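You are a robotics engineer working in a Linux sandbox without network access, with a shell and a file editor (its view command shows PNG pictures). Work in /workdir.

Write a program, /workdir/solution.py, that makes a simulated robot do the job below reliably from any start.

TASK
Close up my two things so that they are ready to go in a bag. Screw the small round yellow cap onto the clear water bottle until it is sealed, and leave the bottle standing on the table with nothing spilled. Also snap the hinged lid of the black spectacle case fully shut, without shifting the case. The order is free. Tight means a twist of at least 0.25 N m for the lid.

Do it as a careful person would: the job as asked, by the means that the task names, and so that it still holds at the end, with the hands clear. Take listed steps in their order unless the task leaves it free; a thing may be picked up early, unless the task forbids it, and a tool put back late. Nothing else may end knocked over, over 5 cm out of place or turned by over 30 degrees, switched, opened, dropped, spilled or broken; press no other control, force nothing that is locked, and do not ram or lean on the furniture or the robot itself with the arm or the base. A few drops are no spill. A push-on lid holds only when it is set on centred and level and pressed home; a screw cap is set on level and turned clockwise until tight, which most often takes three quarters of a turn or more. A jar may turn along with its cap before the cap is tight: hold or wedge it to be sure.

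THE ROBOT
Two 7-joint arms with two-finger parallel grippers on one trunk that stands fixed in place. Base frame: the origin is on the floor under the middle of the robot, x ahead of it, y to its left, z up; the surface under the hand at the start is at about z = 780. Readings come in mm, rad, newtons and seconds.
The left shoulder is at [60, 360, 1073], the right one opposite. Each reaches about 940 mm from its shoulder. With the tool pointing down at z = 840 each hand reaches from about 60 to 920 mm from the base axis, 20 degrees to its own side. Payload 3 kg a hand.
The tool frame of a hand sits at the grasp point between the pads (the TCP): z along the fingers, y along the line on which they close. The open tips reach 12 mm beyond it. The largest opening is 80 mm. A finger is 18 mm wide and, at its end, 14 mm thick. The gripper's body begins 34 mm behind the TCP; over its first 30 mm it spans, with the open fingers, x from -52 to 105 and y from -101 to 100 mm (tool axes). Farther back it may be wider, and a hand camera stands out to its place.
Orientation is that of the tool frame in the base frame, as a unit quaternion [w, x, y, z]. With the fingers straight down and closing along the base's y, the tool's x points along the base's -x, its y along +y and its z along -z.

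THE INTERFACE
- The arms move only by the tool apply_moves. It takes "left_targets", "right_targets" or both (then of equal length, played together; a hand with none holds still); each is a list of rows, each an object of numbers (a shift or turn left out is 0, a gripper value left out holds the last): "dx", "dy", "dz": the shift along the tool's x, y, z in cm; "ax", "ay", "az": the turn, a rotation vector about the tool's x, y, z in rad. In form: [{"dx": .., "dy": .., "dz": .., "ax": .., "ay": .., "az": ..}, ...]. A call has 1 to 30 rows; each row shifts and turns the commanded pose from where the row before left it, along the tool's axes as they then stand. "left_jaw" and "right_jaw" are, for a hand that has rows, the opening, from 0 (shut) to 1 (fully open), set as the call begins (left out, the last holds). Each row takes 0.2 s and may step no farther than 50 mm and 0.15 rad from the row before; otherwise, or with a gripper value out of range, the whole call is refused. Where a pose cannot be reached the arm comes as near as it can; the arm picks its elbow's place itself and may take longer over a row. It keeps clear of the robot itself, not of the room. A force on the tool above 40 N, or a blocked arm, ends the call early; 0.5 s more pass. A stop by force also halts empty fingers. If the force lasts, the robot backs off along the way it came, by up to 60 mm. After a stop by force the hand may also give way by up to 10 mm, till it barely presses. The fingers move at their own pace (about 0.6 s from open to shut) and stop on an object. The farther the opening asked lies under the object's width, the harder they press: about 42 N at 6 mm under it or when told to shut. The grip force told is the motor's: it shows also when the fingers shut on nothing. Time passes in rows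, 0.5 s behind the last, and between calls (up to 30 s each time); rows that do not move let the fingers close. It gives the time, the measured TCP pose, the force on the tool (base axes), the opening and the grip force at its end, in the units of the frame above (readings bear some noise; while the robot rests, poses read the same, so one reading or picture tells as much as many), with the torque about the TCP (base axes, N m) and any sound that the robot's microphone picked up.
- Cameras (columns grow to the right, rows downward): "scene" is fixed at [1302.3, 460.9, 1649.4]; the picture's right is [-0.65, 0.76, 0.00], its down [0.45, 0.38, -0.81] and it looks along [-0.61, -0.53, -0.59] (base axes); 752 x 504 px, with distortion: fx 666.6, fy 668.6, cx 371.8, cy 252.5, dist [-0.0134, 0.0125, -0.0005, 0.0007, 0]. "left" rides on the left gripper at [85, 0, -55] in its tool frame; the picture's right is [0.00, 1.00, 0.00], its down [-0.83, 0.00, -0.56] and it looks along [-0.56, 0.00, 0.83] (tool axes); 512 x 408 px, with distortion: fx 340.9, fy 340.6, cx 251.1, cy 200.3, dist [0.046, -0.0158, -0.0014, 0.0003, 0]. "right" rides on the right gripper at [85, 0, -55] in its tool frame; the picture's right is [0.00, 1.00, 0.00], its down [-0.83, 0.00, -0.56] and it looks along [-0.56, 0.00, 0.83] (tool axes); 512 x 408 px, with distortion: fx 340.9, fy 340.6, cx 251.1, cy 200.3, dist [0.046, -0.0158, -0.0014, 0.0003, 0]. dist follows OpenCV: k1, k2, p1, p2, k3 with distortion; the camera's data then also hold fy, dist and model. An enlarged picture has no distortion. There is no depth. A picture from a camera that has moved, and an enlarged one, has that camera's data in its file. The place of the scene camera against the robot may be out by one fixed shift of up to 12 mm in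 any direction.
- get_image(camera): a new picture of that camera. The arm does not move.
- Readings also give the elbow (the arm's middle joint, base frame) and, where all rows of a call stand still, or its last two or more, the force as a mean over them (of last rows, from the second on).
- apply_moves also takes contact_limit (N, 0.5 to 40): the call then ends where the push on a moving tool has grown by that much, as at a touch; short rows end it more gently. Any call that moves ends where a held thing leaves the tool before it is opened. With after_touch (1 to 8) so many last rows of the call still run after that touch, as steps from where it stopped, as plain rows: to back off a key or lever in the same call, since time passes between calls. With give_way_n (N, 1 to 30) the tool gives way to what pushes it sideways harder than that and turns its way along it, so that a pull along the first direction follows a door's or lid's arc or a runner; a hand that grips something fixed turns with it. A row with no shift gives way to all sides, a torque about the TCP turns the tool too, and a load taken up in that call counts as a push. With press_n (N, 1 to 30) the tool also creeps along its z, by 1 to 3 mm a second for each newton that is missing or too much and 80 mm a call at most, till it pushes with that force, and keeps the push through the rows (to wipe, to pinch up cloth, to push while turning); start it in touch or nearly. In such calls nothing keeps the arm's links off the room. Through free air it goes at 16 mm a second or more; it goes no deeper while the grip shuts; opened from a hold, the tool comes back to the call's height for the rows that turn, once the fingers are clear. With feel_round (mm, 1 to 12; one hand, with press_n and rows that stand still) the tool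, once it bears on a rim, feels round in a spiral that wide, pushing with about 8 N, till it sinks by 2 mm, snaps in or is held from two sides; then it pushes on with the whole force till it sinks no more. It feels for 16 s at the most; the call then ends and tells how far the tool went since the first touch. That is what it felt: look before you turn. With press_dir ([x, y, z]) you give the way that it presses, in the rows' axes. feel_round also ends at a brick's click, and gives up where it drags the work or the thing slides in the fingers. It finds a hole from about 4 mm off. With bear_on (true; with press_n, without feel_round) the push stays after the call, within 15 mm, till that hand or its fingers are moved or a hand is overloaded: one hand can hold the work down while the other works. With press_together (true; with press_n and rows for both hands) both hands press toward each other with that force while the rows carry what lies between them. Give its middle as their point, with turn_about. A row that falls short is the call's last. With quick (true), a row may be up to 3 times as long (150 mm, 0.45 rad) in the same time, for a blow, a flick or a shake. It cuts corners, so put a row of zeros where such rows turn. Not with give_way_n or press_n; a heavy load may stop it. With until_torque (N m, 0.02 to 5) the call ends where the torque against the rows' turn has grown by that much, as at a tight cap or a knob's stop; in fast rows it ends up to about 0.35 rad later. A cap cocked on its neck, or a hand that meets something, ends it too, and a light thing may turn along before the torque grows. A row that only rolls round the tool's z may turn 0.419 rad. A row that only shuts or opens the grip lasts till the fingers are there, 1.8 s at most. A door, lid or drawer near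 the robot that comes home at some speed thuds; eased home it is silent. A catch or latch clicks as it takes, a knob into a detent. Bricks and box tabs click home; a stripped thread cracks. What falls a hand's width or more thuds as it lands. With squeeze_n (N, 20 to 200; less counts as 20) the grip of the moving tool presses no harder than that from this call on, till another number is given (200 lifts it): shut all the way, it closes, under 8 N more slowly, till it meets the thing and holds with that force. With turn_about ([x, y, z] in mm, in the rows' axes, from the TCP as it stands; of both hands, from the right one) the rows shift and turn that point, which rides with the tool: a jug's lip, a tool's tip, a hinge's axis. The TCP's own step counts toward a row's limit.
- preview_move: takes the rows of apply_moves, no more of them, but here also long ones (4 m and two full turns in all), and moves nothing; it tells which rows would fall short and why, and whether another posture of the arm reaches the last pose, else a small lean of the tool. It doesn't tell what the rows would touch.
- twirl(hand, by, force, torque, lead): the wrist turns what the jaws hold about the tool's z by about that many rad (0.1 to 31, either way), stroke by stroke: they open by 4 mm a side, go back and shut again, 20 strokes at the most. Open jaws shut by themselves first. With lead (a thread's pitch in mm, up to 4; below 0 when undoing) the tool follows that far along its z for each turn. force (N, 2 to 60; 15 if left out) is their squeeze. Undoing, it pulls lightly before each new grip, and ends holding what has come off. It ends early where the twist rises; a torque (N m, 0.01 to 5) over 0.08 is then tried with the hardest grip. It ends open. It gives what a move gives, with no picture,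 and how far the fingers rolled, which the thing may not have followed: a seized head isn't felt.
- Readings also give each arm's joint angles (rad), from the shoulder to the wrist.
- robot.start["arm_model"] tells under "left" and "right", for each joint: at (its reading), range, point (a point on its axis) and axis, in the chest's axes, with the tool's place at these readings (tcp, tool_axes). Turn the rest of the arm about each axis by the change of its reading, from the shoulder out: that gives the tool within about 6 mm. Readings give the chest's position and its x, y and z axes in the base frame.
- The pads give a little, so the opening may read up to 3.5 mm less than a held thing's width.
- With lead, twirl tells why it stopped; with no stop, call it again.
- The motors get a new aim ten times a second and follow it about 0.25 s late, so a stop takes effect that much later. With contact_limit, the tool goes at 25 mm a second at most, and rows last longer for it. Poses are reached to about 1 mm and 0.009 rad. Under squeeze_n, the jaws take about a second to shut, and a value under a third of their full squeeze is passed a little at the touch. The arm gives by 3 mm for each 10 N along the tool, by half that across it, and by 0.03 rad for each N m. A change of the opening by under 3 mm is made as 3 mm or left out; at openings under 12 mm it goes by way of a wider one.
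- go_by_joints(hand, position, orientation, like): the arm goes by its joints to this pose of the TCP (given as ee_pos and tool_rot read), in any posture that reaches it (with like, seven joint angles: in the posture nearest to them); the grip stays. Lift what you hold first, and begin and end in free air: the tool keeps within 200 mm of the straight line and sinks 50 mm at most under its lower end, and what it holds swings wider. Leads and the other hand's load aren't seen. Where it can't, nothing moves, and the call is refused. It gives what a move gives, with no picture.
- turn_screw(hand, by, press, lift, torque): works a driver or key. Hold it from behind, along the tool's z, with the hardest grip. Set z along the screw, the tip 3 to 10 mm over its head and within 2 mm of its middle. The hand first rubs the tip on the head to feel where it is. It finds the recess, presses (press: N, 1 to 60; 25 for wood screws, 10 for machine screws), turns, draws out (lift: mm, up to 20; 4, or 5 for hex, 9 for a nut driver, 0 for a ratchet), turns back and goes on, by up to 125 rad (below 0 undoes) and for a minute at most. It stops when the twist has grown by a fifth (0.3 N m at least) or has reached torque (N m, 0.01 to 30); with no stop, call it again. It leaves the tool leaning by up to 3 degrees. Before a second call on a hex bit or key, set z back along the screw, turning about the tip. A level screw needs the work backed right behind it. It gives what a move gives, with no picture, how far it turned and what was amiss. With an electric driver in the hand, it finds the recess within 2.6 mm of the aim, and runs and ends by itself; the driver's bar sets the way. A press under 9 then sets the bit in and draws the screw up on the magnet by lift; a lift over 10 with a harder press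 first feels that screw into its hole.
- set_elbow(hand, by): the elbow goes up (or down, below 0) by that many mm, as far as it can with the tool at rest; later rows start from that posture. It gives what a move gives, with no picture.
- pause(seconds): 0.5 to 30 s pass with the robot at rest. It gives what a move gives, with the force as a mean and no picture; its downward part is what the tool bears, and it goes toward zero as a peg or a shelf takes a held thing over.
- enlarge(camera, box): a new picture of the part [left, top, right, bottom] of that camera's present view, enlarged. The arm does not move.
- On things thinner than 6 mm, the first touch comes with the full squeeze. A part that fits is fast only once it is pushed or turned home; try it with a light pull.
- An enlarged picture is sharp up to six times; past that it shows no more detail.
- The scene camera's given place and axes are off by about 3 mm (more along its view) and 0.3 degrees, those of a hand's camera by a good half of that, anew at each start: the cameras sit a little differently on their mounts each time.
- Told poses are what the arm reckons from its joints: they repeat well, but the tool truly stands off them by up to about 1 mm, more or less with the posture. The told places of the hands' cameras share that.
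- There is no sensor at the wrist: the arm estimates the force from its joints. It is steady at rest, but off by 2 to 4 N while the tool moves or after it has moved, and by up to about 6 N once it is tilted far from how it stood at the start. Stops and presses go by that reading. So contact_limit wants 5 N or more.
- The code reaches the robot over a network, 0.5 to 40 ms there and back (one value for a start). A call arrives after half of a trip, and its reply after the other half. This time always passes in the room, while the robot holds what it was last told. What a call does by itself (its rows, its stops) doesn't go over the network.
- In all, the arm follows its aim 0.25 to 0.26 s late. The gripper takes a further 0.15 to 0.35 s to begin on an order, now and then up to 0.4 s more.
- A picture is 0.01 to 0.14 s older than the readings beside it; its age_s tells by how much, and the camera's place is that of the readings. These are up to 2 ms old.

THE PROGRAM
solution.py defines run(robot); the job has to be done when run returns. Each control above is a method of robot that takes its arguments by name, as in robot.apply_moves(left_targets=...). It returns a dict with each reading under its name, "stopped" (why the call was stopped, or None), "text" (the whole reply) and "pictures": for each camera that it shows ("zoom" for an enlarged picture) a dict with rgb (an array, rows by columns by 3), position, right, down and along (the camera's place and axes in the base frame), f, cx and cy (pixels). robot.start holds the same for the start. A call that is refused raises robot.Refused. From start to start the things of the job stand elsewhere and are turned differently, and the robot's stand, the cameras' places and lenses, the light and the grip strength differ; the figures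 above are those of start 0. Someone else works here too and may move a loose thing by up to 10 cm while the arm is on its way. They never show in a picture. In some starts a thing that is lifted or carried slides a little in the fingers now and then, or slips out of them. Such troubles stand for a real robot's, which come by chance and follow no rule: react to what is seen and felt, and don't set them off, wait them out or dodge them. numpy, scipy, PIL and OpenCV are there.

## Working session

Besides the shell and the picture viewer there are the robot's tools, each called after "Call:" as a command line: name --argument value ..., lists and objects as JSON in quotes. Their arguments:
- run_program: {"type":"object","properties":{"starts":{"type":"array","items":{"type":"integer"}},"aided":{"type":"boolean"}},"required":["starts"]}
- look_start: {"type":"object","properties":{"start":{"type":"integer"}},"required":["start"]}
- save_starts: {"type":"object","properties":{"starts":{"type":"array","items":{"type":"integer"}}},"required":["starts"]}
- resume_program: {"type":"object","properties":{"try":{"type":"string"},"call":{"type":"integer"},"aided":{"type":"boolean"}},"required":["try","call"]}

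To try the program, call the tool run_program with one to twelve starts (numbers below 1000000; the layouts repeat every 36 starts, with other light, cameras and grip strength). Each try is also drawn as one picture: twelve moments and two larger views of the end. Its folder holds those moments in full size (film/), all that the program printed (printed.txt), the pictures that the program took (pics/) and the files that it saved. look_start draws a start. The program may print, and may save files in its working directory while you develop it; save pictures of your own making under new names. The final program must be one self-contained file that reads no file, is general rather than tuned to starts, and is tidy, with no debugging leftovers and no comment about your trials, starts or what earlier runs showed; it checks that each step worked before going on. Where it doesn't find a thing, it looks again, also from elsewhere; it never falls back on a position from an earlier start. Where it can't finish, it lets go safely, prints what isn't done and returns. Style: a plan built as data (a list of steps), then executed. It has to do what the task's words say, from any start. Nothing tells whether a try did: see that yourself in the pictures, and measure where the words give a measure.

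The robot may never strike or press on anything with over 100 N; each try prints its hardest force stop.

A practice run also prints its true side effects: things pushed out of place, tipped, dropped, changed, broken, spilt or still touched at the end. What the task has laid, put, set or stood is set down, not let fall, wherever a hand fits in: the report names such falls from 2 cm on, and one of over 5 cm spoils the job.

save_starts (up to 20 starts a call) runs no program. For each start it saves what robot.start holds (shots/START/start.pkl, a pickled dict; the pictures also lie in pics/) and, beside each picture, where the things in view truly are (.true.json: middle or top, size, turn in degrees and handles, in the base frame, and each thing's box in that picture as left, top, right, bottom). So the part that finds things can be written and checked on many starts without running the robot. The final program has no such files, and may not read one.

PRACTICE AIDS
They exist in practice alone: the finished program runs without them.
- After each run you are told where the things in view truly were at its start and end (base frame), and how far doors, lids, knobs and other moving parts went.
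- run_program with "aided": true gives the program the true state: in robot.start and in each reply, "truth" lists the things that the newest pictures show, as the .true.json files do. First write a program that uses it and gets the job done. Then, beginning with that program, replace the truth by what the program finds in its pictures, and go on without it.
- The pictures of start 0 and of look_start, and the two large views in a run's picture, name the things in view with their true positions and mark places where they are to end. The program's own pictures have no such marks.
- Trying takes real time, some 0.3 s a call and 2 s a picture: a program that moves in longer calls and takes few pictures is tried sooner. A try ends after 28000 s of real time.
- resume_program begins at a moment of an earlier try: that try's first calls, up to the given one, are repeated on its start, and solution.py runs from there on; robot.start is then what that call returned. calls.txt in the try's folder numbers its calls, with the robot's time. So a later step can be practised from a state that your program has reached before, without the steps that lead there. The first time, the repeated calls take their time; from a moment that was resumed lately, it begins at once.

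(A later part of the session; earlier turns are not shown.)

```bash
cd /workdir; cat src/d_vision.py
```

```text
# ---------------------------------------------------------------- pictures

WOOD = np.array([165.0, 112.0, 72.0], np.float32)       # every picture is balanced to this desk colour
DESK_X, DESK_Y = (340.0, 1100.0), (-620.0, 620.0)       # the part of the desk that is searched


def ramp(values, zero, one):
    return np.clip((values - zero) / (one - zero), 0, 1)


def white_balance(picture):
    """Gains that bring the desk's wood in this picture to WOOD."""
    rgb = picture["rgb"].reshape(-1, 3).astype(np.float32) + 1
    r, g, b = rgb.T
    woody = (r > 1.15 * g) & (r < 2 * g) & (g > 1.15 * b) & (g < 2.3 * b) & (r > 60)
    return WOOD / np.median(rgb[woody], axis=0) if woody.mean() > 0.03 else np.ones(3, np.float32)


def desk_grid(cell, height):
    x, y = np.meshgrid(np.arange(*DESK_X, cell), np.arange(*DESK_Y, cell), indexing="ij")
    return np.stack([x, y, np.full_like(x, height)], axis=-1)


class View:
    """A picture, its camera, and maps of what its pixels look like."""

    def __init__(self, picture, gains, shift=0.0, screens=()):
        self.position = np.array(picture["position"], float) + shift
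        self.axes = np.array([picture[k] for k in ("right", "down", "along")], float)
        self.focal = np.array([picture["f"], picture.get("fy", picture["f"])], float)
        self.centre = np.array([picture["cx"], picture["cy"]], float)
        self.distortion = picture.get("dist")
        self.rgb = cv2.GaussianBlur(picture["rgb"].astype(np.float32), (0, 0), 0.6) * gains.astype(np.float32)
        self.clear = np.ones(self.rgb.shape[:2], np.float32)        # 0 where the robot is in the way
        self.clear = self.without(screens).clear
        r, g, b = np.moveaxis(self.rgb, -1, 0)
        total = r + g + b + 20
        wood_hue = (WOOD[1] - WOOD[2]) / (WOOD[0] - WOOD[2])
        warmth, light = (r - b) / (r + b + 12), total / (WOOD.sum() + 20)
        off_wood = np.linalg.norm(self.rgb / total[..., None] - WOOD / (WOOD.sum() + 20), axis=2)
        self.maps = {
            "yellow": ramp((g - b - wood_hue * (r - b) - 3 * np.maximum(0, g - r)) / total, 0.01, 0.11),
            "black": ramp(np.abs(warmth), 0.34, 0.14) * ramp(light, 1.05, 0.75),
            "pale": np.maximum(ramp(warmth, 0.25, 0.12) * ramp(light, 0.8, 1.1), ramp((g - r) / total, 0.02, 0.08)),
            "wood": ramp(off_wood, 0.085, 0.06) * ramp(light, 0.58, 0.68),
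        }

    def without(self, solids):
        """The same view with what these convex solids cover left out."""
        view = copy.copy(self)
        view.clear = self.clear.copy()
        for corners in solids:
            if self.depth(corners).min() > 15:
                cv2.fillConvexPoly(view.clear, np.round(self.hull(corners)).astype(np.int32), 0)
        return view

    def depth(self, points):
        return (points - self.position) @ self.axes[2]

    def scale(self, place):
        """Pixels to a mm at this place."""
        return self.focal[0] / max(self.depth(place), 20.0)

    def project(self, points):
        local = (points - self.position) @ self.axes.T
        xy = local[..., :2] / np.maximum(local[..., 2:], 1.0)
        if self.distortion is not None:
            k1, k2, p1, p2, k3 = self.distortion
            x, y = np.clip(xy[..., 0], -1, 1), np.clip(xy[..., 1], -1, 1)
            r2 = x * x + y * y
            radial = r2 * (k1 + r2 * (k2 + r2 * k3))
            xy = xy + np.stack([x * radial + 2 * p1 * x * y + p2 * (r2 + 2 * x * x),
                                y * radial + 2 * p2 * x * y + p1 * (r2 + 2 * y * y)], axis=-1)
        return np.clip(xy * self.focal + self.centre, -5000, 5000)

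    def on_level(self, pixel, height):
        """About where a pixel's ray meets a level plane."""
        ray = np.append((pixel - self.centre) / self.focal, 1) @ self.axes
        return self.position + ray * (height - self.position[2]) / min(ray[2], -0.05)

    def hull(self, points):
        return cv2.convexHull(self.project(points).astype(np.float32))[:, 0].astype(float)

    @staticmethod
    def sample(image, pixels):
        """The image at pixels of shape (rows, columns, 2); zero outside it."""
        return cv2.remap(image, pixels.astype(np.float32), None, cv2.INTER_LINEAR)

    def at(self, image, points):
        """One of the view's maps where these points appear."""
        return self.sample(image, self.project(points)[None])[0]

    def shows(self, points):
        """The share of these points that nothing hides and that lie in the picture."""
        return float(self.at(self.clear, points).mean())


def finger_screens(pose, width):
    """The corners of the four convex pieces that enclose a hand's fingers."""
    sections = [(13, -1, 16), (-10, -1, 17), (-40, 6, 36)]      # z, and from where to where outside the gap
    return [np.array([pose[0] + pose[1] @ [x, side * (width / 2 + y), z]
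                      for z, *span in pair for y in span for x in (-10, 10)])
            for side in (1, -1) for pair in zip(sections, sections[1:])]


def mount_error(view, pose, width):
    """How far a hand's camera sits off its told place, in the tool frame: seen from the seams of its pads."""
    seam = np.vstack([np.linspace(a, b, 6) for a, b in PAD_SEAMS]) + [0, width / 2, 0]
    sides = np.array([np.vstack([(seam + [0, across, 0]) * [1, side, 1] for side in (1, -1)]) for across in (0.6, -0.6)])
    light = np.log(cv2.GaussianBlur(view.rgb.sum(axis=2), (0, 0), 1.5) + 30)
    error = np.zeros(3)
    for step in (1.0, 0.15):
        tries = error + step * np.mgrid[-8:9, -8:9, -8:9].reshape(3, -1).T
        pale, dark = (view.sample(light, view.project(pose[0] + (points - tries[:, None]) @ pose[1].T)) for points in sides)
        error = tries[np.argmax((pale - dark).mean(axis=1) - (pale - dark).std(axis=1) / 2)]
    return error


# ---------------------------------------------------------------- fitting outlines to pictures

def circle(radius, height, count=24):
    turn = np.linspace(0, 2 * math.pi, count, endpoint=False)
    return np.stack([radius * np.cos(turn), radius * np.sin(turn), np.full(count, height)], axis=1)


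def drum(radius, height):
    return np.vstack([circle(radius, 0), circle(radius, height)])


def half_case():
    """Points on one half of the case as (towards the hinge, along it, over the rim), from the hinge."""
    turn = (np.arange(20) // 5 + np.arange(20) % 5 / 4) * math.pi / 2
    corner = np.sign(np.stack([np.cos(turn[2::5]), np.sin(turn[2::5])], 1)).repeat(5, axis=0)
    rim = corner * (np.array([CASE_WIDTH, CASE_LENGTH]) / 2 - CASE_CORNER)
    outward = np.stack([np.cos(turn), np.sin(turn)], 1)
    return np.vstack([np.column_stack([rim + (CASE_CORNER - inset) * outward - [HINGE_BACK, 0], np.full(20, over)])
                      for inset, over in CASE_PROFILE])


CAP_POINTS = np.vstack([drum(CAP_RADIUS, CAP_HEIGHT - CAP_BEVEL), circle(CAP_RADIUS - CAP_BEVEL, CAP_HEIGHT)])
CAP_POINTS -= CAP_HEIGHT / 2 * UP
RING_POINTS = drum(RING_RADIUS, RING_TOP - RING_FOOT)
HALF_CASE = half_case()
GLOBE = np.vstack([circle(math.cos(a), math.sin(a), 10) for a in np.linspace(-1.3, 1.3, 5)])


def cap_solids(cap):
    return [cap.centre + CAP_POINTS @ cap.axes.T]


def case_solids(values):
    case = Case(*values)
    return [case.hinge + HALF_CASE * [1, 1, -1] @ case.axes.T, case.hinge + HALF_CASE @ case.lid_axes().T]


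def bottle_solids(xy):
    body = np.vstack([drum(BOTTLE_RADIUS + 3, 140), circle(RING_RADIUS + 4, MOUTH - TABLE)])
    return [body + point(xy, TABLE)]


def outline(view, solids, count=64):
    """Points round the joint outline of convex solids, with their outward normals and spacing."""
    hulls = [view.hull(points) for points in solids]
    sides = [np.roll(hull, -1, axis=0) - hull for hull in hulls]
    lengths = [np.linalg.norm(side, axis=1) + 1e-9 for side in sides]
    normals = [side[:, ::-1] * [1, -1] / length[:, None] for side, length in zip(sides, lengths)]
    parts = []
    for i, (hull, side, length) in enumerate(zip(hulls, sides, lengths)):
        ends = np.cumsum(length)
        along = (np.arange(count) + 0.5) * ends[-1] / count
        k = np.searchsorted(ends, along)
        at = hull[k] + side[k] * (1 - (ends[k] - along) / length[k])[:, None]
        share = np.ones(count)
        for j in range(len(hulls)):
            if j != i:
                share *= ramp((at @ normals[j].T - (hulls[j] * normals[j]).sum(1)).max(axis=1), 0, 3)
        parts.append((at, normals[i][k], share * ends[-1] / count))
    return [np.concatenate(column) for column in zip(*parts)]


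# What is fitted: its colour, its solids for given values, what change of each value counts as a mm,
# which side of the outline is used (1 the camera's, -1 the far one, 0 all), and the least quality.
Model = namedtuple("Model", "colour solids units side least")
Sighting = namedtuple("Sighting", "values quality seen")

CASE = Model("black", case_solids, (1, 1, 0.8 * DEG, 0.8 * DEG), 0, 0.6)
LYING_CAP = Model("yellow", lambda values: cap_solids(Cap.lying(*values)), (1, 1, 3 * DEG, 0), 0, 0.87)
RING = Model("yellow", lambda xy: [RING_POINTS + point(xy, RING_FOOT)], (1, 1), 1, 0.75)


def edge_evidence(view, model, values, reach):
    """For each point of the outline: how the colour falls across it, and its share, in view or not."""
    solids = model.solids(values)
    at, normal, length = outline(view, solids)
    if model.side:
        top, foot = view.project(solids[0].mean(axis=0) + [UP, -UP])
        length = length * ramp(model.side * normal @ (foot - top) / (np.linalg.norm(foot - top) + 1e-9), -0.3, -0.1)
    offsets = np.array([-1, -0.5, -0.2, 0.2, 0.5, 1])[:, None, None]
    pixels = at + offsets * max(reach * view.scale(solids[0][0]), 2.0) * normal
    across = view.sample(view.maps[model.colour], pixels)
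    return across[:3] - across[:2:-1], length * view.sample(view.clear, pixels).min(axis=0) / (length.sum() + 1e-9)


def fit(views, model, start, reaches):
    """Moves a model until its outline lies on the edge of its colour, searching ever less widely.

    The quality is the share of the visible outline that is a true edge.
    """
    values, units = np.array(start, float), np.array(model.units, float)
    for reach in reaches:
        def loss(change):
            evidence = (edge_evidence(view, model, values + change * units, reach) for view in views)
            return -sum(falls.mean(axis=0) @ shares for falls, shares in evidence)
        simplex = np.vstack([np.zeros(len(values)), 0.7 * reach * np.eye(len(values))])
        best = minimize(loss, simplex[0], method="Nelder-Mead",
                        options=dict(initial_simplex=simplex, xatol=0.04 * reach, fatol=1, maxfev=220))
        values = values + best.x * units
    evidence = [edge_evidence(view, model, values, reaches[-1]) for view in views]
    good = sum(shares @ (falls.max(axis=0) > 0.3) for falls, shares in evidence)
    seen = [shares.sum() for _, shares in evidence]
    return Sighting(values, good / max(sum(seen), 1e-6), max(seen))


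# ---------------------------------------------------------------- where the things may be

def yellow_spots(view, height, inner, count):
    """Places where a level disc or ring of the cap's size at this height looks yellow, and its rim doesn't."""
    grid = desk_grid(2.0, height)
    yellow = view.sample(view.maps["yellow"] * view.clear, view.project(grid))
    radius = 2 * np.hypot(*np.mgrid[-18:19, -18:19])
    spot, rim = (radius >= inner) & (radius <= CAP_RADIUS + 1), (radius >= 26) & (radius <= 34)
    score = cv2.filter2D(yellow, -1, spot / spot.sum() - rim / rim.sum())
    rows, columns = np.nonzero((score >= cv2.dilate(score, np.ones((13, 13)))) & (score > 0.04))
    return [grid[rows[i], columns[i], :2] for i in np.argsort(-score[rows, columns])[:count]]


def bottle_body(views, xy):
    """How far the views agree that the bottle's pale body stands there; black things may hide it."""
    body = np.vstack([circle(18, z) for z in np.linspace(20, 120, 6)]) + point(xy, TABLE)
    shares = [(view.at(view.maps["pale"] * view.clear, body).mean(),
               view.at((1 - view.maps["black"] * (1 - view.maps["pale"])) * view.clear, body).mean()) for view in views]
    return min([pale / shown for pale, shown in shares if shown > 0.3], default=0.0)


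def case_guesses(view):
    """Poses of the case whose outline best covers a black patch in the picture."""
    black = cv2.morphologyEx((view.maps["black"] * view.clear > 0.5).astype(np.uint8), cv2.MORPH_CLOSE, np.ones((3, 3)))
    count, labels, stats, centres = cv2.connectedComponentsWithStats(cv2.morphologyEx(black, cv2.MORPH_OPEN, np.ones((7, 7))))
    ranked = []
    for patch in range(1, count):
        middle = view.on_level(centres[patch], TABLE + 35)
        area = stats[patch, cv2.CC_STAT_AREA] / view.scale(middle) ** 2 / (CASE_LENGTH * CASE_WIDTH)
        if not (0.4 < area < 3 and DESK_X[0] < middle[0] < DESK_X[1] and DESK_Y[0] < middle[1] < DESK_Y[1]):
            continue
        for yaw in range(-180, 180, 20):
            for angle in (0, 50, 100):
                case = Case(middle[0], middle[1], yaw * DEG, angle * DEG)
                for _ in range(3):
                    drawn, tried = np.zeros_like(black), case
                    for points in case_solids(case):
                        cv2.fillConvexPoly(drawn, np.round(view.hull(points)).astype(np.int32), 1)
                    drawn[view.clear == 0] = 0
                    m = cv2.moments(drawn, True)
                    off = middle - view.on_level(np.array([m["m10"], m["m01"]]) / max(m["m00"], 1), TABLE + 35)
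                    case = case._replace(x=case.x + off[0], y=case.y + off[1])
                shared = np.count_nonzero(labels[drawn > 0] == patch)
                ranked.append((shared / (m["m00"] + stats[patch, cv2.CC_STAT_AREA] - shared), tried))
    return [case for overlap, case in sorted(ranked, reverse=True)[:4] if overlap > 0.55]


def shading(view, cap):
    """How uneven the light is on the face that the cap turns to the camera; its hollow is shaded, its top isn't."""
    towards = np.sign((view.position - cap.centre) @ cap.axes[:, 2])
    face = np.vstack([circle(radius, towards * CAP_HEIGHT / 2, 48) for radius in (7, 9, 11, 12.5)])
    light = view.at(cv2.GaussianBlur(view.rgb[..., 1], (0, 0), 1.5), cap.centre + face @ cap.axes.T)
    dark, bright = np.percentile(light, (8, 92))
    return 1 - dark / (bright + 1)


def cap_at(view, xy):
    """The cap as it lies near this place, flat or on its side, or None."""
    lies = [(0.0, 0.0)] + [(yaw * DEG, math.pi / 2) for yaw in range(0, 180, 45)]
    fits = [fit([view], LYING_CAP, [xy[0], xy[1], *lie], (5, 2, 1.5)) for lie in lies]
    found = max(fits, key=lambda found: found.quality - 0.02 * found.values[3])
    if found.quality < LYING_CAP.least or found.seen < 0.25:
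        return None
    cap = Cap.lying(*found.values)
    if (shading(view, cap) > 0.22) == ((view.position - cap.centre) @ cap.axes[:, 2] > 0):
        return cap._replace(yaw=cap.yaw + math.pi, tilt=math.pi - cap.tilt)
    return cap


def cap_on(view, bottle):
    """The cap as it sits on the bottle, level or askew, or None."""
    grid = point(bottle, MOUTH) + np.moveaxis(np.mgrid[-30:31, -30:31, 0:1], 0, -1)[:, :, 0]
    yellow = (view.sample(view.maps["yellow"] * view.clear, view.project(grid)) > 0.15).astype(np.uint8)
    patch = cv2.morphologyEx(yellow, cv2.MORPH_OPEN, cv2.getStructuringElement(cv2.MORPH_ELLIPSE, (13, 13))) > 0
    if patch[22:39, 22:39].mean() < 0.4:
        return None
    middle = grid[patch].mean(axis=0)
    level = Model("yellow", lambda z: cap_solids(Cap(*bottle, z[0], 0, 0)), (1,), -1, 0.7)
    found = fit([view], level, [CAP_SEATED], (6, 2, 1.5))
    if found.quality > level.least:
        return Cap(*bottle, found.values[0], bearing(bottle, middle), 0.0)
    return Cap(*middle, bearing(bottle, middle), 40 * DEG)


def sag(view, place):
    """How far the lower edge of a held cap or ring hangs under that place, or None if it isn't seen."""
    turns = bearing(place, view.position) + np.linspace(-0.6, 0.6, 9)
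    face = place + CAP_RADIUS * np.column_stack([np.cos(turns), np.sin(turns), 0 * turns])
    drops = np.arange(-7, 20, 0.25)
    yellow = view.sample(view.maps["yellow"], view.project(face - drops[:, None, None] * UP)).mean(axis=1)
    falls = np.convolve(yellow, np.repeat([-0.125, 0.125], 8), "valid") * (1 - np.abs(drops[7:-8]) / 40)
    return drops[7 + np.argmax(falls)] if falls.max() > 0.15 else None


def find_case(views, last):
    """The case, near where it was last seen or else anywhere."""
    fits = [fit(views, CASE, last, (9, 3))] if last else []
    if not fits or fits[0].quality < 0.85:
        fits += [fit(views, CASE, guess, (9, 3)) for view in views for guess in case_guesses(view)]
    fits = [found for found in fits if found.quality > CASE.least and found.seen > 0.6]
    return Case(*max(fits, key=lambda found: found.quality).values) if fits else None


class Eyes:
    """The two hand cameras."""

    def __init__(self, robot, hands):
        self.robot, self.hands = robot, hands
        self.gains, self.mounts = {}, {}
        for hand in hands:
            picture = robot.start["pictures"][hand.side]
            self.gains[hand] = white_balance(picture)
            self.mounts[hand] = mount_error(View(picture, self.gains[hand]), hand.pose, hand.width)

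    def develop(self, hand, picture):
        screens = finger_screens(hand.pose, hand.width)
        for other in self.hands:
            if other is not hand and other.pose[0][2] > RING_FOOT:
                screens += finger_screens(other.pose, other.width)
                screens += [b.centre + b.radius * GLOBE for b in other.arm.shapes(other.posture)]
        view = View(picture, self.gains[hand], hand.pose[1] @ self.mounts[hand], screens)
        view.hand = hand
        return view

    def look(self, hand):
        return self.develop(hand, self.robot.get_image(camera=hand.side)["pictures"][hand.side])

    def closer(self, view, place):
        """An enlarged picture round the place."""
        size = np.array(view.clear.shape[::-1])
        half = size / 2 * np.clip(70 * view.scale(place) / size[1], 1 / 6, 1)
        middle = np.clip(view.project(place), half, size - half)
        box = np.concatenate([middle - half, middle + half]).round().tolist()
        return self.develop(view.hand, self.robot.enlarge(camera=view.hand.side, box=box)["pictures"]["zoom"])

    def close_ups(self, views, model, guesses, screens=()):
        """Yields the likeliest guesses, each with an enlarged picture of it."""
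        rough = [fit([view.without(screens)], model, guess, (5, 2)) for view, guess in guesses]
        views, tried = [view.without(screens) for view in views], []
        for xy, quality, seen in sorted(rough, key=lambda found: -found.quality * min(found.seen, 0.7)):
            if quality < 0.35 or seen < 0.25 or len(tried) == 4 or any(apart(xy, other) < 12 for other in tried):
                continue
            tried.append(xy)
            points = model.solids(xy)[0]
            for view in sorted(views, key=lambda view: -view.scale(points[0]) * view.shows(points) ** 2):
                if view.shows(points) > 0.25:
                    yield xy, self.closer(view, points.mean(axis=0)).without(screens)

    def find_cap(self, views, screens, last):
        """The cap on the desk. A far look doesn't overrule how it was last seen to lie at the same place."""
        guesses = [(view, [*xy, 0, 0]) for view in views
                   for xy in yellow_spots(view.without(screens), TABLE + CAP_HEIGHT / 2, 0, 4)]
        for xy, close in self.close_ups(views, LYING_CAP, guesses, screens):
            cap = cap_at(close, xy)
            if cap is not None:
                far = close.depth(cap.centre) > 420
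                return last if far and last and not last.on_bottle and apart(last, cap) < 12 else cap
        return None

    def find_bottle(self, views, last):
        """Where the bottle stands, and the cap if that is on it. A cap that sits askew may hide the ring."""
        def close_ups():
            if last is not None:
                yield from self.close_ups(views, RING, [(view, last) for view in views])
            yield from self.close_ups(views, RING, [
                (view, xy) for view in views for height, inner in ((RING_TOP - 2, 13), (MOUTH - 5, 0))
                for xy in yellow_spots(view, height, inner, 12) if bottle_body(views, xy) > 0.55])
        for xy, close in close_ups():
            ring = fit([close], RING, xy, (5, 2, 1.5))
            if ring.quality > RING.least and ring.seen > 0.25:
                return ring.values, cap_on(close, ring.values)
        if last is not None and bottle_body(views, last) > 0.55:
            for view in views:
                cap = cap_on(view, last)
                if cap is not None:
                    return last, cap
        return None, None
```

```bash
cd /workdir; cat src/e_motion.py src/f_routes.py
```

```text
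# ---------------------------------------------------------------- the hands

class Hand:
    """One arm of the robot: its readings, the pose it was last told, and its moves."""

    def __init__(self, side, robot, readings):
        self.side, self.robot, self.readings = side, robot, readings
        self.arm = Arm(side, robot.start)
        self.aim = self.pose
        self.heard = ""

    def read(self, name):
        return np.array(self.readings[f"{self.side}_{name}"], float)

    @property
    def pose(self):
        return self.read("ee_pos"), Rotation.from_quat(np.roll(self.read("tool_rot"), -1)).as_matrix()

    @property
    def posture(self):
        return self.read("joint angles")

    @property
    def width(self):
        return float(self.read("width"))

    @property
    def downward(self):
        """Straight down, in the tool's axes."""
        return (-UP @ self.aim[1]).tolist()

    def call(self, name, **arguments):
        try:
            reply = getattr(self.robot, name)(**arguments)
        except self.robot.Refused as refusal:
            raise Setback(f"{name} was refused: {refusal}") from refusal
        self.readings.update(reply)
        self.heard += "".join(line for line in reply["text"].splitlines() if "heard" in line)
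        return reply

    def play(self, rows, **options):
        reply = self.call("apply_moves", **{f"{self.side}_targets": rows}, **options)
        if reply["stopped"] or "press_n" in options:
            self.aim = self.pose
        return reply["stopped"]

    def attempt(self, poses, step=35.0, turn=0.12, **options):
        """Goes through the poses in straight lines; returns why it was stopped, if it was."""
        way = [self.aim]
        for pose in poses:
            way += between(way[-1], pose, step, turn)
        for i in range(0, len(way) - 1, 30):
            part = way[i:i + 31]
            rows = [dict(zip(("dx", "dy", "dz", "ax", "ay", "az"),
                             map(float, [*(a[1].T @ (b[0] - a[0]) / 10), *rotvec(a[1].T @ b[1])])))
                    for a, b in zip(part, part[1:])]
            self.aim = part[-1]
            stopped = self.play(rows, **options)
            if stopped:
                return stopped
        return None

    def move(self, poses, **options):
        stopped = self.attempt(poses, **options)
        if not stopped and np.linalg.norm(self.pose[0] - self.aim[0]) > 7:
            self.aim, stopped = self.pose, "it fell short"
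        if stopped:
            raise Setback(f"the {self.side} hand was stopped: {stopped}")

    def open(self, width=FULL_OPENING):
        self.play([{}], **{f"{self.side}_jaw": width / FULL_OPENING})

    def grip(self, force, width=0.0):
        """Closes towards that width with no more than that force; returns the width it comes to."""
        self.play([{}], **{f"{self.side}_jaw": width / FULL_OPENING}, squeeze_n=force)
        return self.width

    def swing(self, pose, posture):
        """Goes by the joints, through free air."""
        quaternion = np.roll(Rotation.from_matrix(pose[1]).as_quat(), 1)
        reply = self.call("go_by_joints", hand=self.side, position=pose[0].tolist(),
                          orientation=quaternion.tolist(), like=posture.tolist())
        self.aim = self.pose
        if reply["stopped"]:
            raise Setback(f"the {self.side} arm was stopped: {reply['stopped']}")

    def twirl(self, by, **options):
        """Screws what lies between the fingers on or off; tells whether the twist rose to the torque asked for."""
        self.play([{}], squeeze_n=200)
        reply = self.call("twirl", hand=self.side, by=by, force=20, lead=math.copysign(CAP_PITCH, by), **options)
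        self.aim = self.pose
        return "torque asked for" in reply["text"]


# ---------------------------------------------------------------- routes: the ways to do each thing

BACK_OFF = 55.0                             # how far a hand comes and goes along its fingers
NECK_GRIP, CAPPED_GRIP = RING_TOP, RING_TOP + 6       # heights at which the bottle is carried
CARRY_LIFT, CARRY_STRETCH, CARRY_REACH = 8.0, 32.0, 912.0
BODY_GRIP, BODY_SHORT = TABLE + 97, 5.0     # height of the hold on the bottle, and TCP short of its axis
TIP_OVER_TABLE = 2.2
OVER_CAP = 7.1                              # the TCP over the middle of a cap on the bottle
CAP_OPENING = 52.0
# tilts of the tool between which a cap can be turned over on the desk; below zero the camera is the lower side
TUMBLES = [(-25, 55), (50, -30), (0, 45), (10, 55), (-25, 25), (45, 0), (20, -28), (35, 35)]
LID_LOW = 66 * DEG                          # from here on the lid can be pressed down from above


def way_in(pose):
    return [raised(backed(pose, BACK_OFF)), backed(pose, BACK_OFF), pose]


def way_out(pose):
    return way_in(pose)[1::-1]


def tip_depth(R):
    """How far the fingertips reach below the TCP."""
    return FINGERTIP * -R[2, 2] + FINGER_HALF_WIDTH * abs(R[2, 0])


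def leaning_tools(arm, place, tilts, turns):
    """(cost, rotation) of tools that close level: upright all round, or leaning away from the shoulder."""
    out = bearing(arm.shoulder, place)
    tools = [(abs(turn) / 200, tool(out + turn * DEG)) for turn in range(-180, 180, 30)]
    for tilt in tilts:
        tools += [(0.3 + tilt / 15 + abs(turn) / 60 + roll / 4, tool(out + turn * DEG, tilt * DEG, roll))
                  for turn in turns for roll in (0.0, math.pi)]
    return tools


def carry_routes(arm, path, height):
    """Onto the bottle's neck, along the path just off the table without turning it, down, and away."""
    routes = []
    for cost, R in leaning_tools(arm, path[0], (10, 20, 30, 38, 46, 54), (-30, -15, 0, 15, 30)):
        put = (point(path[-1], height), R)
        carry = [(point(xy, height + CARRY_LIFT), R) for xy in path]
        routes.append(Route(cost, [*way_in((point(path[0], height), R)), *carry, put, *way_out(put)]))
    return routes


def off_table(place, R):
    """The pose, raised if need be until the fingertips are just off the table."""
    return point(place, max(place[2], TABLE + TIP_OVER_TABLE + tip_depth(R))), R


def cap_grip(cap, R):
    return off_table(cap.centre - 0.5 * FINGERTIP * R[:, 2], R)


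def fingers_fit(grip, shapes):
    """Whether the open fingers find room there."""
    places = [(0, side * (CAP_OPENING / 2 + y), z) for side in (1, -1) for y, z in ((7, 5), (17, -25))]
    return distance_to(shapes, grip[0] + places @ grip[1].T).min() > 14


def cap_routes(arm, cap, bottle, shapes):
    """Onto the cap, up, and over to above the bottle's mouth with the cap kept level."""
    routes = []
    turn = rot((bearing(arm.shoulder, bottle) - bearing(arm.shoulder, cap)) * UP)
    for cost, R in leaning_tools(arm, cap, (6, 12, 20, 28, 36), (-45, -20, 0, 20, 45)):
        grip = cap_grip(cap, R)
        over = (point(bottle, CAP_ON_RIM + 12) + turn @ (grip[0] - cap.centre), turn @ R)
        if fingers_fit(grip, shapes):
            routes.append(Route(cost, [*way_in(grip), backed(grip, BACK_OFF), raised(backed(grip, BACK_OFF), over[0][2]), over]))
    return routes


def tumble_routes(arm, cap, spots, shapes):
    """Onto the cap, low over the desk to one of the spots, round the line between the pads, and down.

    That takes it from upside down to its side, and from there to top up. From far out it may only be fetched.
    """
    flat, routes = cap.tilt > 135 * DEG, []
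    yaws = np.arange(-180, 180, 30) * DEG if flat else [cap.yaw, cap.yaw + math.pi]
    for yaw, (before, after), (rank, spot) in itertools.product(yaws, TUMBLES, enumerate(spots)):
        grip = cap_grip(cap, tool(yaw, before * DEG, math.pi))
        for put_yaw in (yaw, *(bearing(arm.shoulder, spot) + turn * DEG for turn in (-60, 0, 60))):
            R = tool(put_yaw, after * DEG, math.pi)
            turn = R @ grip[1].T
            axis = turn @ cap.axes[:, 2]
            gain = (cap.tilt - math.atan2(math.hypot(axis[0], axis[1]), axis[2])) / DEG
            fetched = before == after and not flat and apart(spot, cap) > 40
            if (fetched or gain > (79 if flat else 44)) and fingers_fit(grip, shapes):
                put = off_table(point(spot, TABLE + cap_depth(axis) + 1.5) + turn @ (grip[0] - cap.centre), R)
                stages = [grip[1], tool(yaw, 0, math.pi), tool(put_yaw, 0, math.pi), R]
                lifted = [raised(grip, TABLE + 35), *((point(spot, TABLE + 35), stage) for stage in stages)]
                cost = rank / 4 + abs(math.remainder(put_yaw - yaw, 2 * math.pi)) / 3 - gain / 8
                routes.append(Route(cost, [*way_in(grip), *lifted, put, *way_out(put)]))
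    return routes


def lift_off_routes(cap, spots):
    """Upright onto a cap on the bottle, closing across its lean, and down to one of these spots on the desk."""
    routes = []
    for (cost, spot), turn, swivel in itertools.product(enumerate(spots), (0, math.pi), (0, -1, 1)):
        grip = (point(cap, CAP_SEATED + OVER_CAP), tool(cap.yaw + turn))
        put = off_table(point(spot, TABLE), tool(cap.yaw + turn + swivel))
        routes.append(Route(cost / 5 + abs(swivel) / 5, [*way_in(grip), backed(grip, BACK_OFF), *way_in(put)]))
    return routes


def hold_grip(bottle, R):
    return backed((point(bottle, BODY_GRIP), R), BODY_SHORT)


def hold_route(bottle, R):
    """Down beside the bottle and up to it; its last part, where the hand closes in, isn't listed."""
    grip = hold_grip(bottle, R)
    return Route(0.0, [*way_in(grip)[:2], backed(grip, 25)])


def hold_tools(arm):
    """Level, with the camera on top, from the arm's own side or from behind."""
    return [tool(arm.inward * yaw * DEG, math.pi / 2, math.pi) for yaw in range(-30, 121, 15)]


def screw_route(arm, bottle):
    """Upright onto the seated cap, with room to turn both ways."""
    out = bearing(arm.shoulder, bottle)
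    turns = [(point(bottle, CAP_SEATED + OVER_CAP), tool(out + arm.inward * turn * DEG)) for turn in (45, -45, 45, 135)]
    return Route(0.0, way_in(turns[0]) + turns[1:])


def swing_route(case, goal, roll, along, lead):
    """Astride the lid's wall, round its hinge to the goal, and off it. Far out, the hand leads the lid a little."""
    side = np.array([[0, 0, 1], [roll, 0, 0], [0, roll, 0]], float)
    stages = [Case(*values) for values in np.linspace(case._replace(angle=case.angle - lead), goal, 10)]
    arc = [(stage.on_lid(*LID_PINCH, along), stage.lid_axes(stage.angle - LID_PINCH_SLOPE) @ side) for stage in stages]
    wall = case.on_lid(*LID_PINCH, along)
    grip = (point((wall + arc[0][0]) / 2, wall[2]), arc[0][1])
    cost = lead / (3 * DEG) + abs(along) / 40 + max(0.0, goal.angle - 54 * DEG) / (6 * DEG)
    return Route(cost, [*way_in(grip), *arc, *way_out(arc[-1])])


def swing_routes(case, place):
    """Ways to bring the lid low and leave the case at this place."""
    goals = [Case(place.x, place.y, case.yaw, min(case.angle, end * DEG)) for end in (54, 60)]
    return [swing_route(case, goal, roll, along, lead * DEG) for goal in goals for roll in (1, -1)
            for along in (0, 25, -25) for lead in (0, 3, 6, 9, 12, 16, 22, 30) if case.angle - lead * DEG >= goal.angle]


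def press_routes(arm, case):
    """Shut fingertips on the lid's crest, round the hinge with it all the way down."""
    tools = [(0.0, tool(case.yaw + turn * DEG)) for turn in (90, -90)]
    tools += [(1 + cost, R) for cost, R in leaning_tools(arm, case, (8, 16, 24, 32), (0,))]
    tips = [case.on_lid(*LID_CREST, angle=angle) + (2 + 4.5 * angle) * case.axes[:, 0]
            for angle in np.linspace(case.angle + 6 * DEG, 0, 14)]
    routes = []
    for cost, R in tools:
        arc = [(point(tip - FINGERTIP * R[:, 2], tip[2] + tip_depth(R)), R) for tip in tips]
        routes.append(Route(cost, [*way_in(arc[0]), *arc[1:]]))
    return routes


# ---------------------------------------------------------------- the desk top

class DeskTop:
    """A map of the bare wood, on which the bottle may stand or be carried."""

    CELL = 4.0

    def __init__(self):
        self.grid = desk_grid(self.CELL, TABLE)
        self.places = self.grid.reshape(-1, 3)[:, :2]
        self.bare, self.covered = np.zeros((2, *self.grid.shape[:2]), bool)

    def update(self, views, solids):
        """Takes over what the views show beside these solids."""
        shown, covered = np.zeros_like(self.bare), np.zeros_like(self.bare)
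        for view in views:
            pixels = view.project(self.grid)
            clear = view.sample(cv2.erode(view.without(solids).clear, np.ones((7, 7))), pixels) > 0.9
            shown |= clear
            covered |= clear & (view.sample(view.maps["wood"], pixels) < 0.5)
        _, patches, stats, _ = cv2.connectedComponentsWithStats(covered.astype(np.uint8))
        covered &= stats[patches, cv2.CC_STAT_AREA] > 5
        self.bare, self.covered = np.where(shown, [~covered, covered], [self.bare, self.covered])

    def distance(self, xy):
        return np.hypot(self.grid[..., 0] - xy[0], self.grid[..., 1] - xy[1])

    def free(self, xy, radius):
        """Takes the desk under a thing of this radius as bare, and what the thing hides close by."""
        distance = self.distance(xy)
        self.bare |= (distance < radius + 12) | ((distance < 2.6 * radius) & ~self.covered)

    def clutter(self, xy):
        """Low shapes on what lies on the desk near this place."""
        covered = np.maximum.accumulate(self.bare, axis=0) & self.covered & (self.distance(xy) < 240)
        return [ball(place, 26) for place in self.grid[::7, ::7][covered[::7, ::7]]]

    def room(self, shapes):
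        """For each cell, how far it is from the desk's edge, from other things and from the shapes."""
        room = cv2.distanceTransform(np.pad(self.bare, 1).astype(np.uint8), cv2.DIST_L2, 5)[1:-1, 1:-1] * self.CELL
        return np.minimum.reduce([room] + [distance_to(shapes, self.grid + z * UP) for z in range(10, 130, 20)])

    def best(self, scores, count):
        """The cells of the lowest finite scores, well apart."""
        scores, cells = scores.copy(), []
        while len(cells) < count and np.isfinite(scores.min()):
            cells.append(int(np.argmin(scores)))
            scores[self.distance(self.places[cells[-1]]) < 35] = np.inf
        return cells

    def spots(self, arm, near, shapes):
        """Bare places near that one, within the arm's easy reach, that a straight way over the desk leads to."""
        room = self.room(shapes)
        scores = 3 * np.maximum(0, self.distance(arm.shoulder) - 700) + self.distance(near) / 2 - 2 * np.minimum(room, 90)
        spots = self.places[self.best(np.where(room > 50, scores, np.inf), 30)]
        ways = [room.flat[[np.argmin(self.distance(xy)) for xy in np.linspace(near[:2], spot, 12)]] for spot in spots]
        return [spot for spot, way in zip(spots, ways) if way.min() >= min(35, way[0] - 2)][:5]

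    def paths(self, start, room, allowed):
        """The cost of carrying the bottle to each cell, and a function that gives the path there."""
        cells = np.arange(room.size).reshape(room.shape)
        first = int(np.argmin(self.distance(start)))
        allowed = allowed & (room >= min(BOTTLE_RADIUS + 5, room.flat[first] - 1))
        toll = (1 + (np.maximum(0, BOTTLE_RADIUS + 35 - room) / 8) ** 2).ravel()
        edges = []
        for step in ((0, 1), (1, 0), (1, 1), (1, -1), (1, 2), (2, 1), (1, -2), (2, -1)):
            both = allowed & np.roll(allowed, step, (0, 1))
            a, b = cells[both], np.roll(cells, step, (0, 1))[both]
            edges.append((self.CELL * math.hypot(*step) * (toll[a] + toll[b]) / 2, a, b))
        weight, a, b = map(np.concatenate, zip(*edges))
        cost, before = dijkstra(csr_matrix((weight, (a, b)), (room.size, room.size)), False, first, True)

        def path_to(cell):
            chain = [cell]
            while chain[-1] != first:
                chain.append(before[chain[-1]])
            places = np.vstack([start, self.places[chain[::-1]]])
            run = np.append(0, np.cumsum(np.linalg.norm(np.diff(places, axis=0), axis=1)))
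            stops = np.linspace(0, run[-1], 1 + max(1, math.ceil(run[-1] / CARRY_STRETCH)))
            return list(np.column_stack([np.interp(stops, run, places[:, i]) for i in (0, 1)]))
        return cost.reshape(room.shape), path_to
```

```bash
cd /workdir; sed -n 1,300p src/g_job.py
```

```text
# ---------------------------------------------------------------- the job

# where the hands wait and look from, as (position, yaw, tilt) of the left one; the right one mirrors it
LOOKOUTS = [((450, 275, 1300), -0.5, 0.18), ((640, 380, 1300), -1.3, 0.0), ((430, 210, 1330), 0.15, 0.0)]
SHUT_LID = 10 * DEG                         # a lid that was pressed home looks no wider open than this
SOFT_HOLD = (57.0, 55.0, 53.0), 9.0         # openings tried on the thin bottle, until it is held with so many N
TWISTS = (0.44, 0.34)                       # N m: asked of the cap, and the least that will do
TRIES = {"looking": 3, "room": 8, "case": 4, "cap": 12, "bottle": 10, "return": 8, "checking": 2}

Hold = namedtuple("Hold", "cost hand R posture")


class Job:
    """What is known of the things, and the steps that close them up."""

    def __init__(self, robot):
        readings = dict(robot.start)
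        self.hands = self.left, self.right = [Hand(side, robot, readings) for side in ("left", "right")]
        self.eyes, self.desk = Eyes(robot, self.hands), DeskTop()
        self.tries = dict(TRIES)
        self.case = self.bottle = self.cap = None       # as last seen
        self.home = None                                # where the bottle stood, while it stands elsewhere
        self.holder = None                              # the hand that holds the bottle
        self.cap_in_hand = self.way_down = None         # where a held cap sits in the tool frame; its way to the desk
        self.surveyed = self.snapped = self.seated = self.tightened = False
        self.vain_turns = 0                             # how often the cap was turned without coming tight

    # ------------------------------------------------------------ how things stand

    @property
    def case_shut(self):
        return self.snapped and self.case is not None and self.case.angle < SHUT_LID

    @property
    def case_to_do(self):
        return self.case is not None and not self.case_shut and self.tries["case"] > 0

    @property
    def capped(self):
        return self.cap is not None and self.cap.on_bottle

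    @property
    def cap_overturned(self):
        return self.cap is not None and not self.capped and self.cap.tilt > 0

    @property
    def sealed(self):
        return self.tightened and self.capped

    @property
    def bottle_to_do(self):
        found = self.bottle is not None and self.cap is not None
        return found and not self.sealed and self.tries["bottle"] > 0 and (self.tries["cap"] > 0 or not self.cap_overturned)

    def undone(self):
        checks = [(self.case_shut, "the spectacle case is not snapped shut"),
                  (self.sealed, "the bottle is not sealed"),
                  (self.home is None, "the bottle is not back where it stood")]
        return [words for done, words in checks if not done]

    def other(self, hand):
        return self.right if hand is self.left else self.left

    def nearest_first(self, place):
        return sorted(self.hands, key=lambda hand: apart(hand.arm.shoulder, place))

    def things(self, bottle):
        """The shapes of the case, and of the bottle if it stood there."""
        return (self.case.shapes() if self.case else []) + ([] if bottle is None else bottle_shapes(bottle))

    def obstacles(self, hand, case=True, bottle=True):
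        other = self.other(hand)
        shapes = other.arm.shapes(other.posture) + (self.things(None) if case else [])
        return shapes + (bottle_shapes(self.bottle) if bottle and self.bottle is not None else [])

    # ------------------------------------------------------------ looking

    def look(self, *things):
        """Looks with both cameras and notes where the things are; returns the views and what wasn't found."""
        views, found = [self.eyes.look(hand) for hand in self.hands], {}
        if "bottle" in things:
            found["bottle"], cap = self.eyes.find_bottle(views, self.bottle)
            if found["bottle"] is not None:
                self.bottle = found["bottle"]
                self.cap = cap if cap or self.capped else self.cap
        screens = [] if self.bottle is None else bottle_solids(self.bottle)
        if "case" in things:
            found["case"] = find_case([view.without(screens) for view in views], self.case)
            self.case = found["case"] or self.case
        if "cap" in things and not self.capped:
            found["cap"] = self.eyes.find_cap(views, screens, self.cap)
            self.cap = found["cap"] or self.cap
        return views, [thing for thing, sighting in found.items() if sighting is None]

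    def require(self, thing, *others):
        if thing in self.look(thing, *others)[1]:
            raise Setback(f"the {thing} is not to be seen")

    def survey(self):
        """Finds the things afresh, from further lookouts if need be, and maps the bare desk."""
        missing, views = ["bottle", "case", "cap"], []
        for lookout in LOOKOUTS:
            self.park(*self.hands, lookout=lookout)
            more, missing = self.look(*missing, *(["bottle"] if missing == ["cap"] else []))
            views += more
            if not missing:
                break
        for thing in missing:
            setattr(self, thing, None)
        solids = (case_solids(self.case) if self.case else []) + (cap_solids(self.cap) if self.cap else [])
        self.desk.update(views, solids + ([] if self.bottle is None else bottle_solids(self.bottle)))
        for place, radius in ((self.bottle, BOTTLE_RADIUS), (self.cap, CAP_RADIUS)):
            if place is not None:
                self.desk.free(place, radius)
        self.park(*self.hands)
        self.surveyed = True

    # ------------------------------------------------------------ coming and going

    def park(self, *hands, lookout=LOOKOUTS[0]):
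        """Takes the hands to their lookouts; one that finds the other in its way goes second."""
        (place, yaw, tilt), waiting = lookout, list(hands)
        for hand in 2 * hands:
            side = 1 if hand is self.left else -1
            pose = (np.array(place, float) * [1, side, 1], tool(side * yaw, tilt))
            if hand in waiting and not alike(pose, hand.pose):
                planned = plan(hand.arm, [Route(0.0, [pose])], self.obstacles(hand), SLIGHT, now=hand.posture)
                if planned is None:
                    continue
                hand.swing(pose, planned.posture)
            waiting = [other for other in waiting if other is not hand]
        if waiting:
            raise Setback(f"the {waiting[0].side} hand has no way to its lookout")

    def leave(self, hand):
        """Draws the hand back along its fingers and up into free air."""
        if hand.pose[0][2] < TRAVEL_HEIGHT - 10:
            hand.move(way_out(hand.pose))

    def come_over(self, hand, thing, routes, watch, seeds=UPRIGHT_SEEDS, **ignored):
        """Goes to the start of the best route, looks again, and returns that route's poses as they now lie."""
        for _ in range(3):
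            planned = plan(hand.arm, routes(), self.obstacles(hand, **ignored), SLIGHT, seeds, hand.posture)
            if planned is None:
                break
            hand.swing(planned.route.poses[0], planned.posture)
            self.require(thing, *watch)
            near = [route for route in routes() if alike(route.poses[0], hand.pose)]
            planned = plan(hand.arm, near, self.obstacles(hand, **ignored), BARE, [hand.posture])
            if planned is not None:
                return planned.route.poses
        raise Setback(f"the {hand.side} hand has no way to the {thing}")

    def come_near(self, hand, thing, *arguments, **options):
        """As come_over; then goes down to just short of the thing and sees that it is still there."""
        poses = self.come_over(hand, thing, *arguments, **options)
        hand.move(poses[:2])
        before = getattr(self, thing)
        self.look(thing)
        if apart(getattr(self, thing), before) > 12:
            raise Setback(f"the {thing} has been moved")
        setattr(self, thing, before)
        return poses

    def lay_cap_down(self):
        """Takes a cap that is still in the hand down to the desk, until it touches."""
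        hand, self.cap_in_hand = self.other(self.holder), None
        if hand.grip(25) > CAP_RADIUS:
            hand.move([raised(hand.pose), *self.way_down[:2], backed(self.way_down[2], 20)])
            hand.attempt(self.way_down[2:3], step=5, contact_limit=7)
        hand.open(CAP_OPENING)
        self.leave(hand)

    def withdraw(self):
        """Puts down what the hands hold and takes them into free air, as far as they will go."""
        if self.cap_in_hand is not None:
            with contextlib.suppress(Setback):
                self.lay_cap_down()
        for hand in sorted(self.hands, key=lambda hand: hand is self.holder):
            with contextlib.suppress(Setback):
                if hand.width < FULL_OPENING - 3:
                    hand.open(min(FULL_OPENING, hand.width + 25))
                self.leave(hand)
        self.surveyed, self.holder = False, None

    # ------------------------------------------------------------ which hand does what

    def case_hand(self, bottle, least):
        """A hand that can close the case while the bottle stands there."""
        shapes = [] if bottle is None else bottle_shapes(bottle)
        low = self.case._replace(angle=min(self.case.angle, LID_LOW))
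        for hand in self.nearest_first(self.case):
            work = [press_routes(hand.arm, low)] + ([swing_routes(self.case, self.case)] if self.case.angle > LID_LOW else [])
            if all(plan(hand.arm, routes, shapes, least) for routes in work):
                return hand
        return None

    def best_tumble(self, bottle, least):
        """A hand that can turn the cap over while the bottle stands there, and the spots to do it at."""
        shapes = self.things(bottle) + self.desk.clutter(self.cap)
        for hand in self.nearest_first(self.cap):
            spots = self.desk.spots(hand.arm, self.cap, self.things(bottle))
            if plan(hand.arm, tumble_routes(hand.arm, self.cap, spots, shapes), shapes, least):
                return hand, spots
        return None

    def best_hold(self, bottle, least):
        """A hold on the bottle for one hand that leaves the other room to fetch the cap and screw it on."""
        shapes = bottle_shapes(bottle) + (self.case._replace(angle=0.0).shapes() if self.case else [])
        around, choices = shapes + self.desk.clutter(bottle), []
        for hand in self.hands:
            arm, other = hand.arm, self.other(hand).arm
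            work = [[screw_route(other, bottle)]]
            work += [] if self.capped else [cap_routes(other, Cap.lying(*self.cap[:2]), bottle, shapes)]
            if not all(plan(other, routes, shapes, least) for routes in work):
                continue
            holds = [plan(arm, [hold_route(bottle, R)], around, least, OVERTURNED_SEEDS) for R in hold_tools(arm)]
            for hold in sorted(filter(None, holds), key=lambda hold: hold.cost):
                R = hold.route.poses[0][1]
                held, _ = arm.solve([hold.final_posture], *hold_grip(bottle, R), 12)
                plans = [plan(other, routes, shapes + arm.shapes(held[0]), least) for routes in work]
                if all(plans) and arm.spare(held, [])[0] > least - BARE:
                    choices.append(Hold(hold.cost + sum(each.cost for each in plans), hand, R, hold.posture))
                    break
        return min(choices, key=lambda hold: hold.cost, default=None)

    def workable(self, bottle, least):
        """Whether the hands can do all that is due while the bottle stands there."""
        if self.case_to_do and not self.case_hand(bottle, least) and self.case_hand(None, least):
            return False
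        best = self.best_tumble if self.cap_overturned else self.best_hold
        return not self.bottle_to_do or best(bottle, least) is not None

    # ------------------------------------------------------------ moving the bottle

    def carries(self, score):
        """Yields the hand and the path for each way to carry the bottle, to the places of the lowest score first."""
        cap = [] if self.cap is None or self.capped else [ball(self.cap.centre, CAP_RADIUS)]
        room, options = self.desk.room(self.things(None) + cap), []
        for hand in self.hands:
            far = apart(self.bottle, hand.arm.shoulder)
            cost, path_to = self.desk.paths(self.bottle, room, self.desk.distance(hand.arm.shoulder) < max(CARRY_REACH, far + 4))
            scores = score(cost, room) + 0.3 * max(0.0, far - 750)
            options += [(scores.flat[cell], hand, path_to(cell)) for cell in self.desk.best(scores, 16)]
        for _, hand, path in sorted(options, key=lambda option: option[0]):
            if plan(hand.arm, carry_routes(hand.arm, path, NECK_GRIP), self.things(None), ENOUGH):
                yield hand, path

    def carry(self, hand, path):
        """Takes the bottle by its neck along the path, just off the table, and stands it down."""
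        def routes():
            if apart(self.bottle, path[0]) > 15:
                raise Setback("the bottle has been moved")
            return carry_routes(hand.arm, [self.bottle, *path[1:]], CAPPED_GRIP if self.capped else NECK_GRIP)
        hand.open(60)
        poses = self.come_near(hand, "bottle", routes, ("case", "cap"), bottle=False)
        hand.move(poses[2:3], step=15)
        if not 20 < hand.grip(60) < 37:
            raise Setback("the fingers missed the bottle's neck")
        self.home = self.bottle if self.home is None else self.home

        def neck_sag():
            drop = sag(self.eyes.look(hand), hand.pose[0] - (poses[2][0][2] - RING_FOOT) * UP)
            if drop is None:
                raise Setback("the bottle's neck is not to be seen between the fingers")
            return drop
        at_rest = neck_sag()
        try:
            hand.move(poses[3:4], step=4)
            for pose in poses[4:-3]:
                hand.move([pose], step=11)
                self.bottle = hand.pose[0][:2]
                if abs(neck_sag() - at_rest) > 3:
                    raise Setback("the bottle slid in the fingers")
        finally:
            hand.attempt([(point(hand.aim[0], poses[2][0][2] - 2), hand.aim[1])], step=2, contact_limit=6)
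        hand.open(60)
        self.leave(hand)
        self.require("bottle")
        if apart(self.bottle, path[-1]) > 12:
            raise Setback("the bottle didn't come to stand where it should")
        hand.open()
        self.park(hand)

    def make_room(self):
        """Brings the bottle to where the hands can work, unless it stands there already."""
        def score(cost, room):
            scores = []
            for hand in self.hands:
                holding, capping = (self.desk.distance(each.arm.shoulder) for each in (hand, self.other(hand)))
                wants = [holding - 850, capping - 740, 85 - room]
                if self.cap is not None and not self.capped:
                    beyond = (self.desk.grid[..., 1] - self.cap.y) * hand.arm.inward
                    wants += [130 - self.desk.distance(self.cap), 0.4 * (beyond + 30)]
                allowed = (room > BOTTLE_RADIUS + 28) & (holding < 905) & (capping < 780)
                scores.append(np.where(allowed, 0.7 * cost + 2 * np.maximum(0, wants).sum(axis=0), np.inf))
            return np.minimum(*scores)
        if self.workable(self.bottle, ENOUGH):
            return
        ways = list(self.carries(score))
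```

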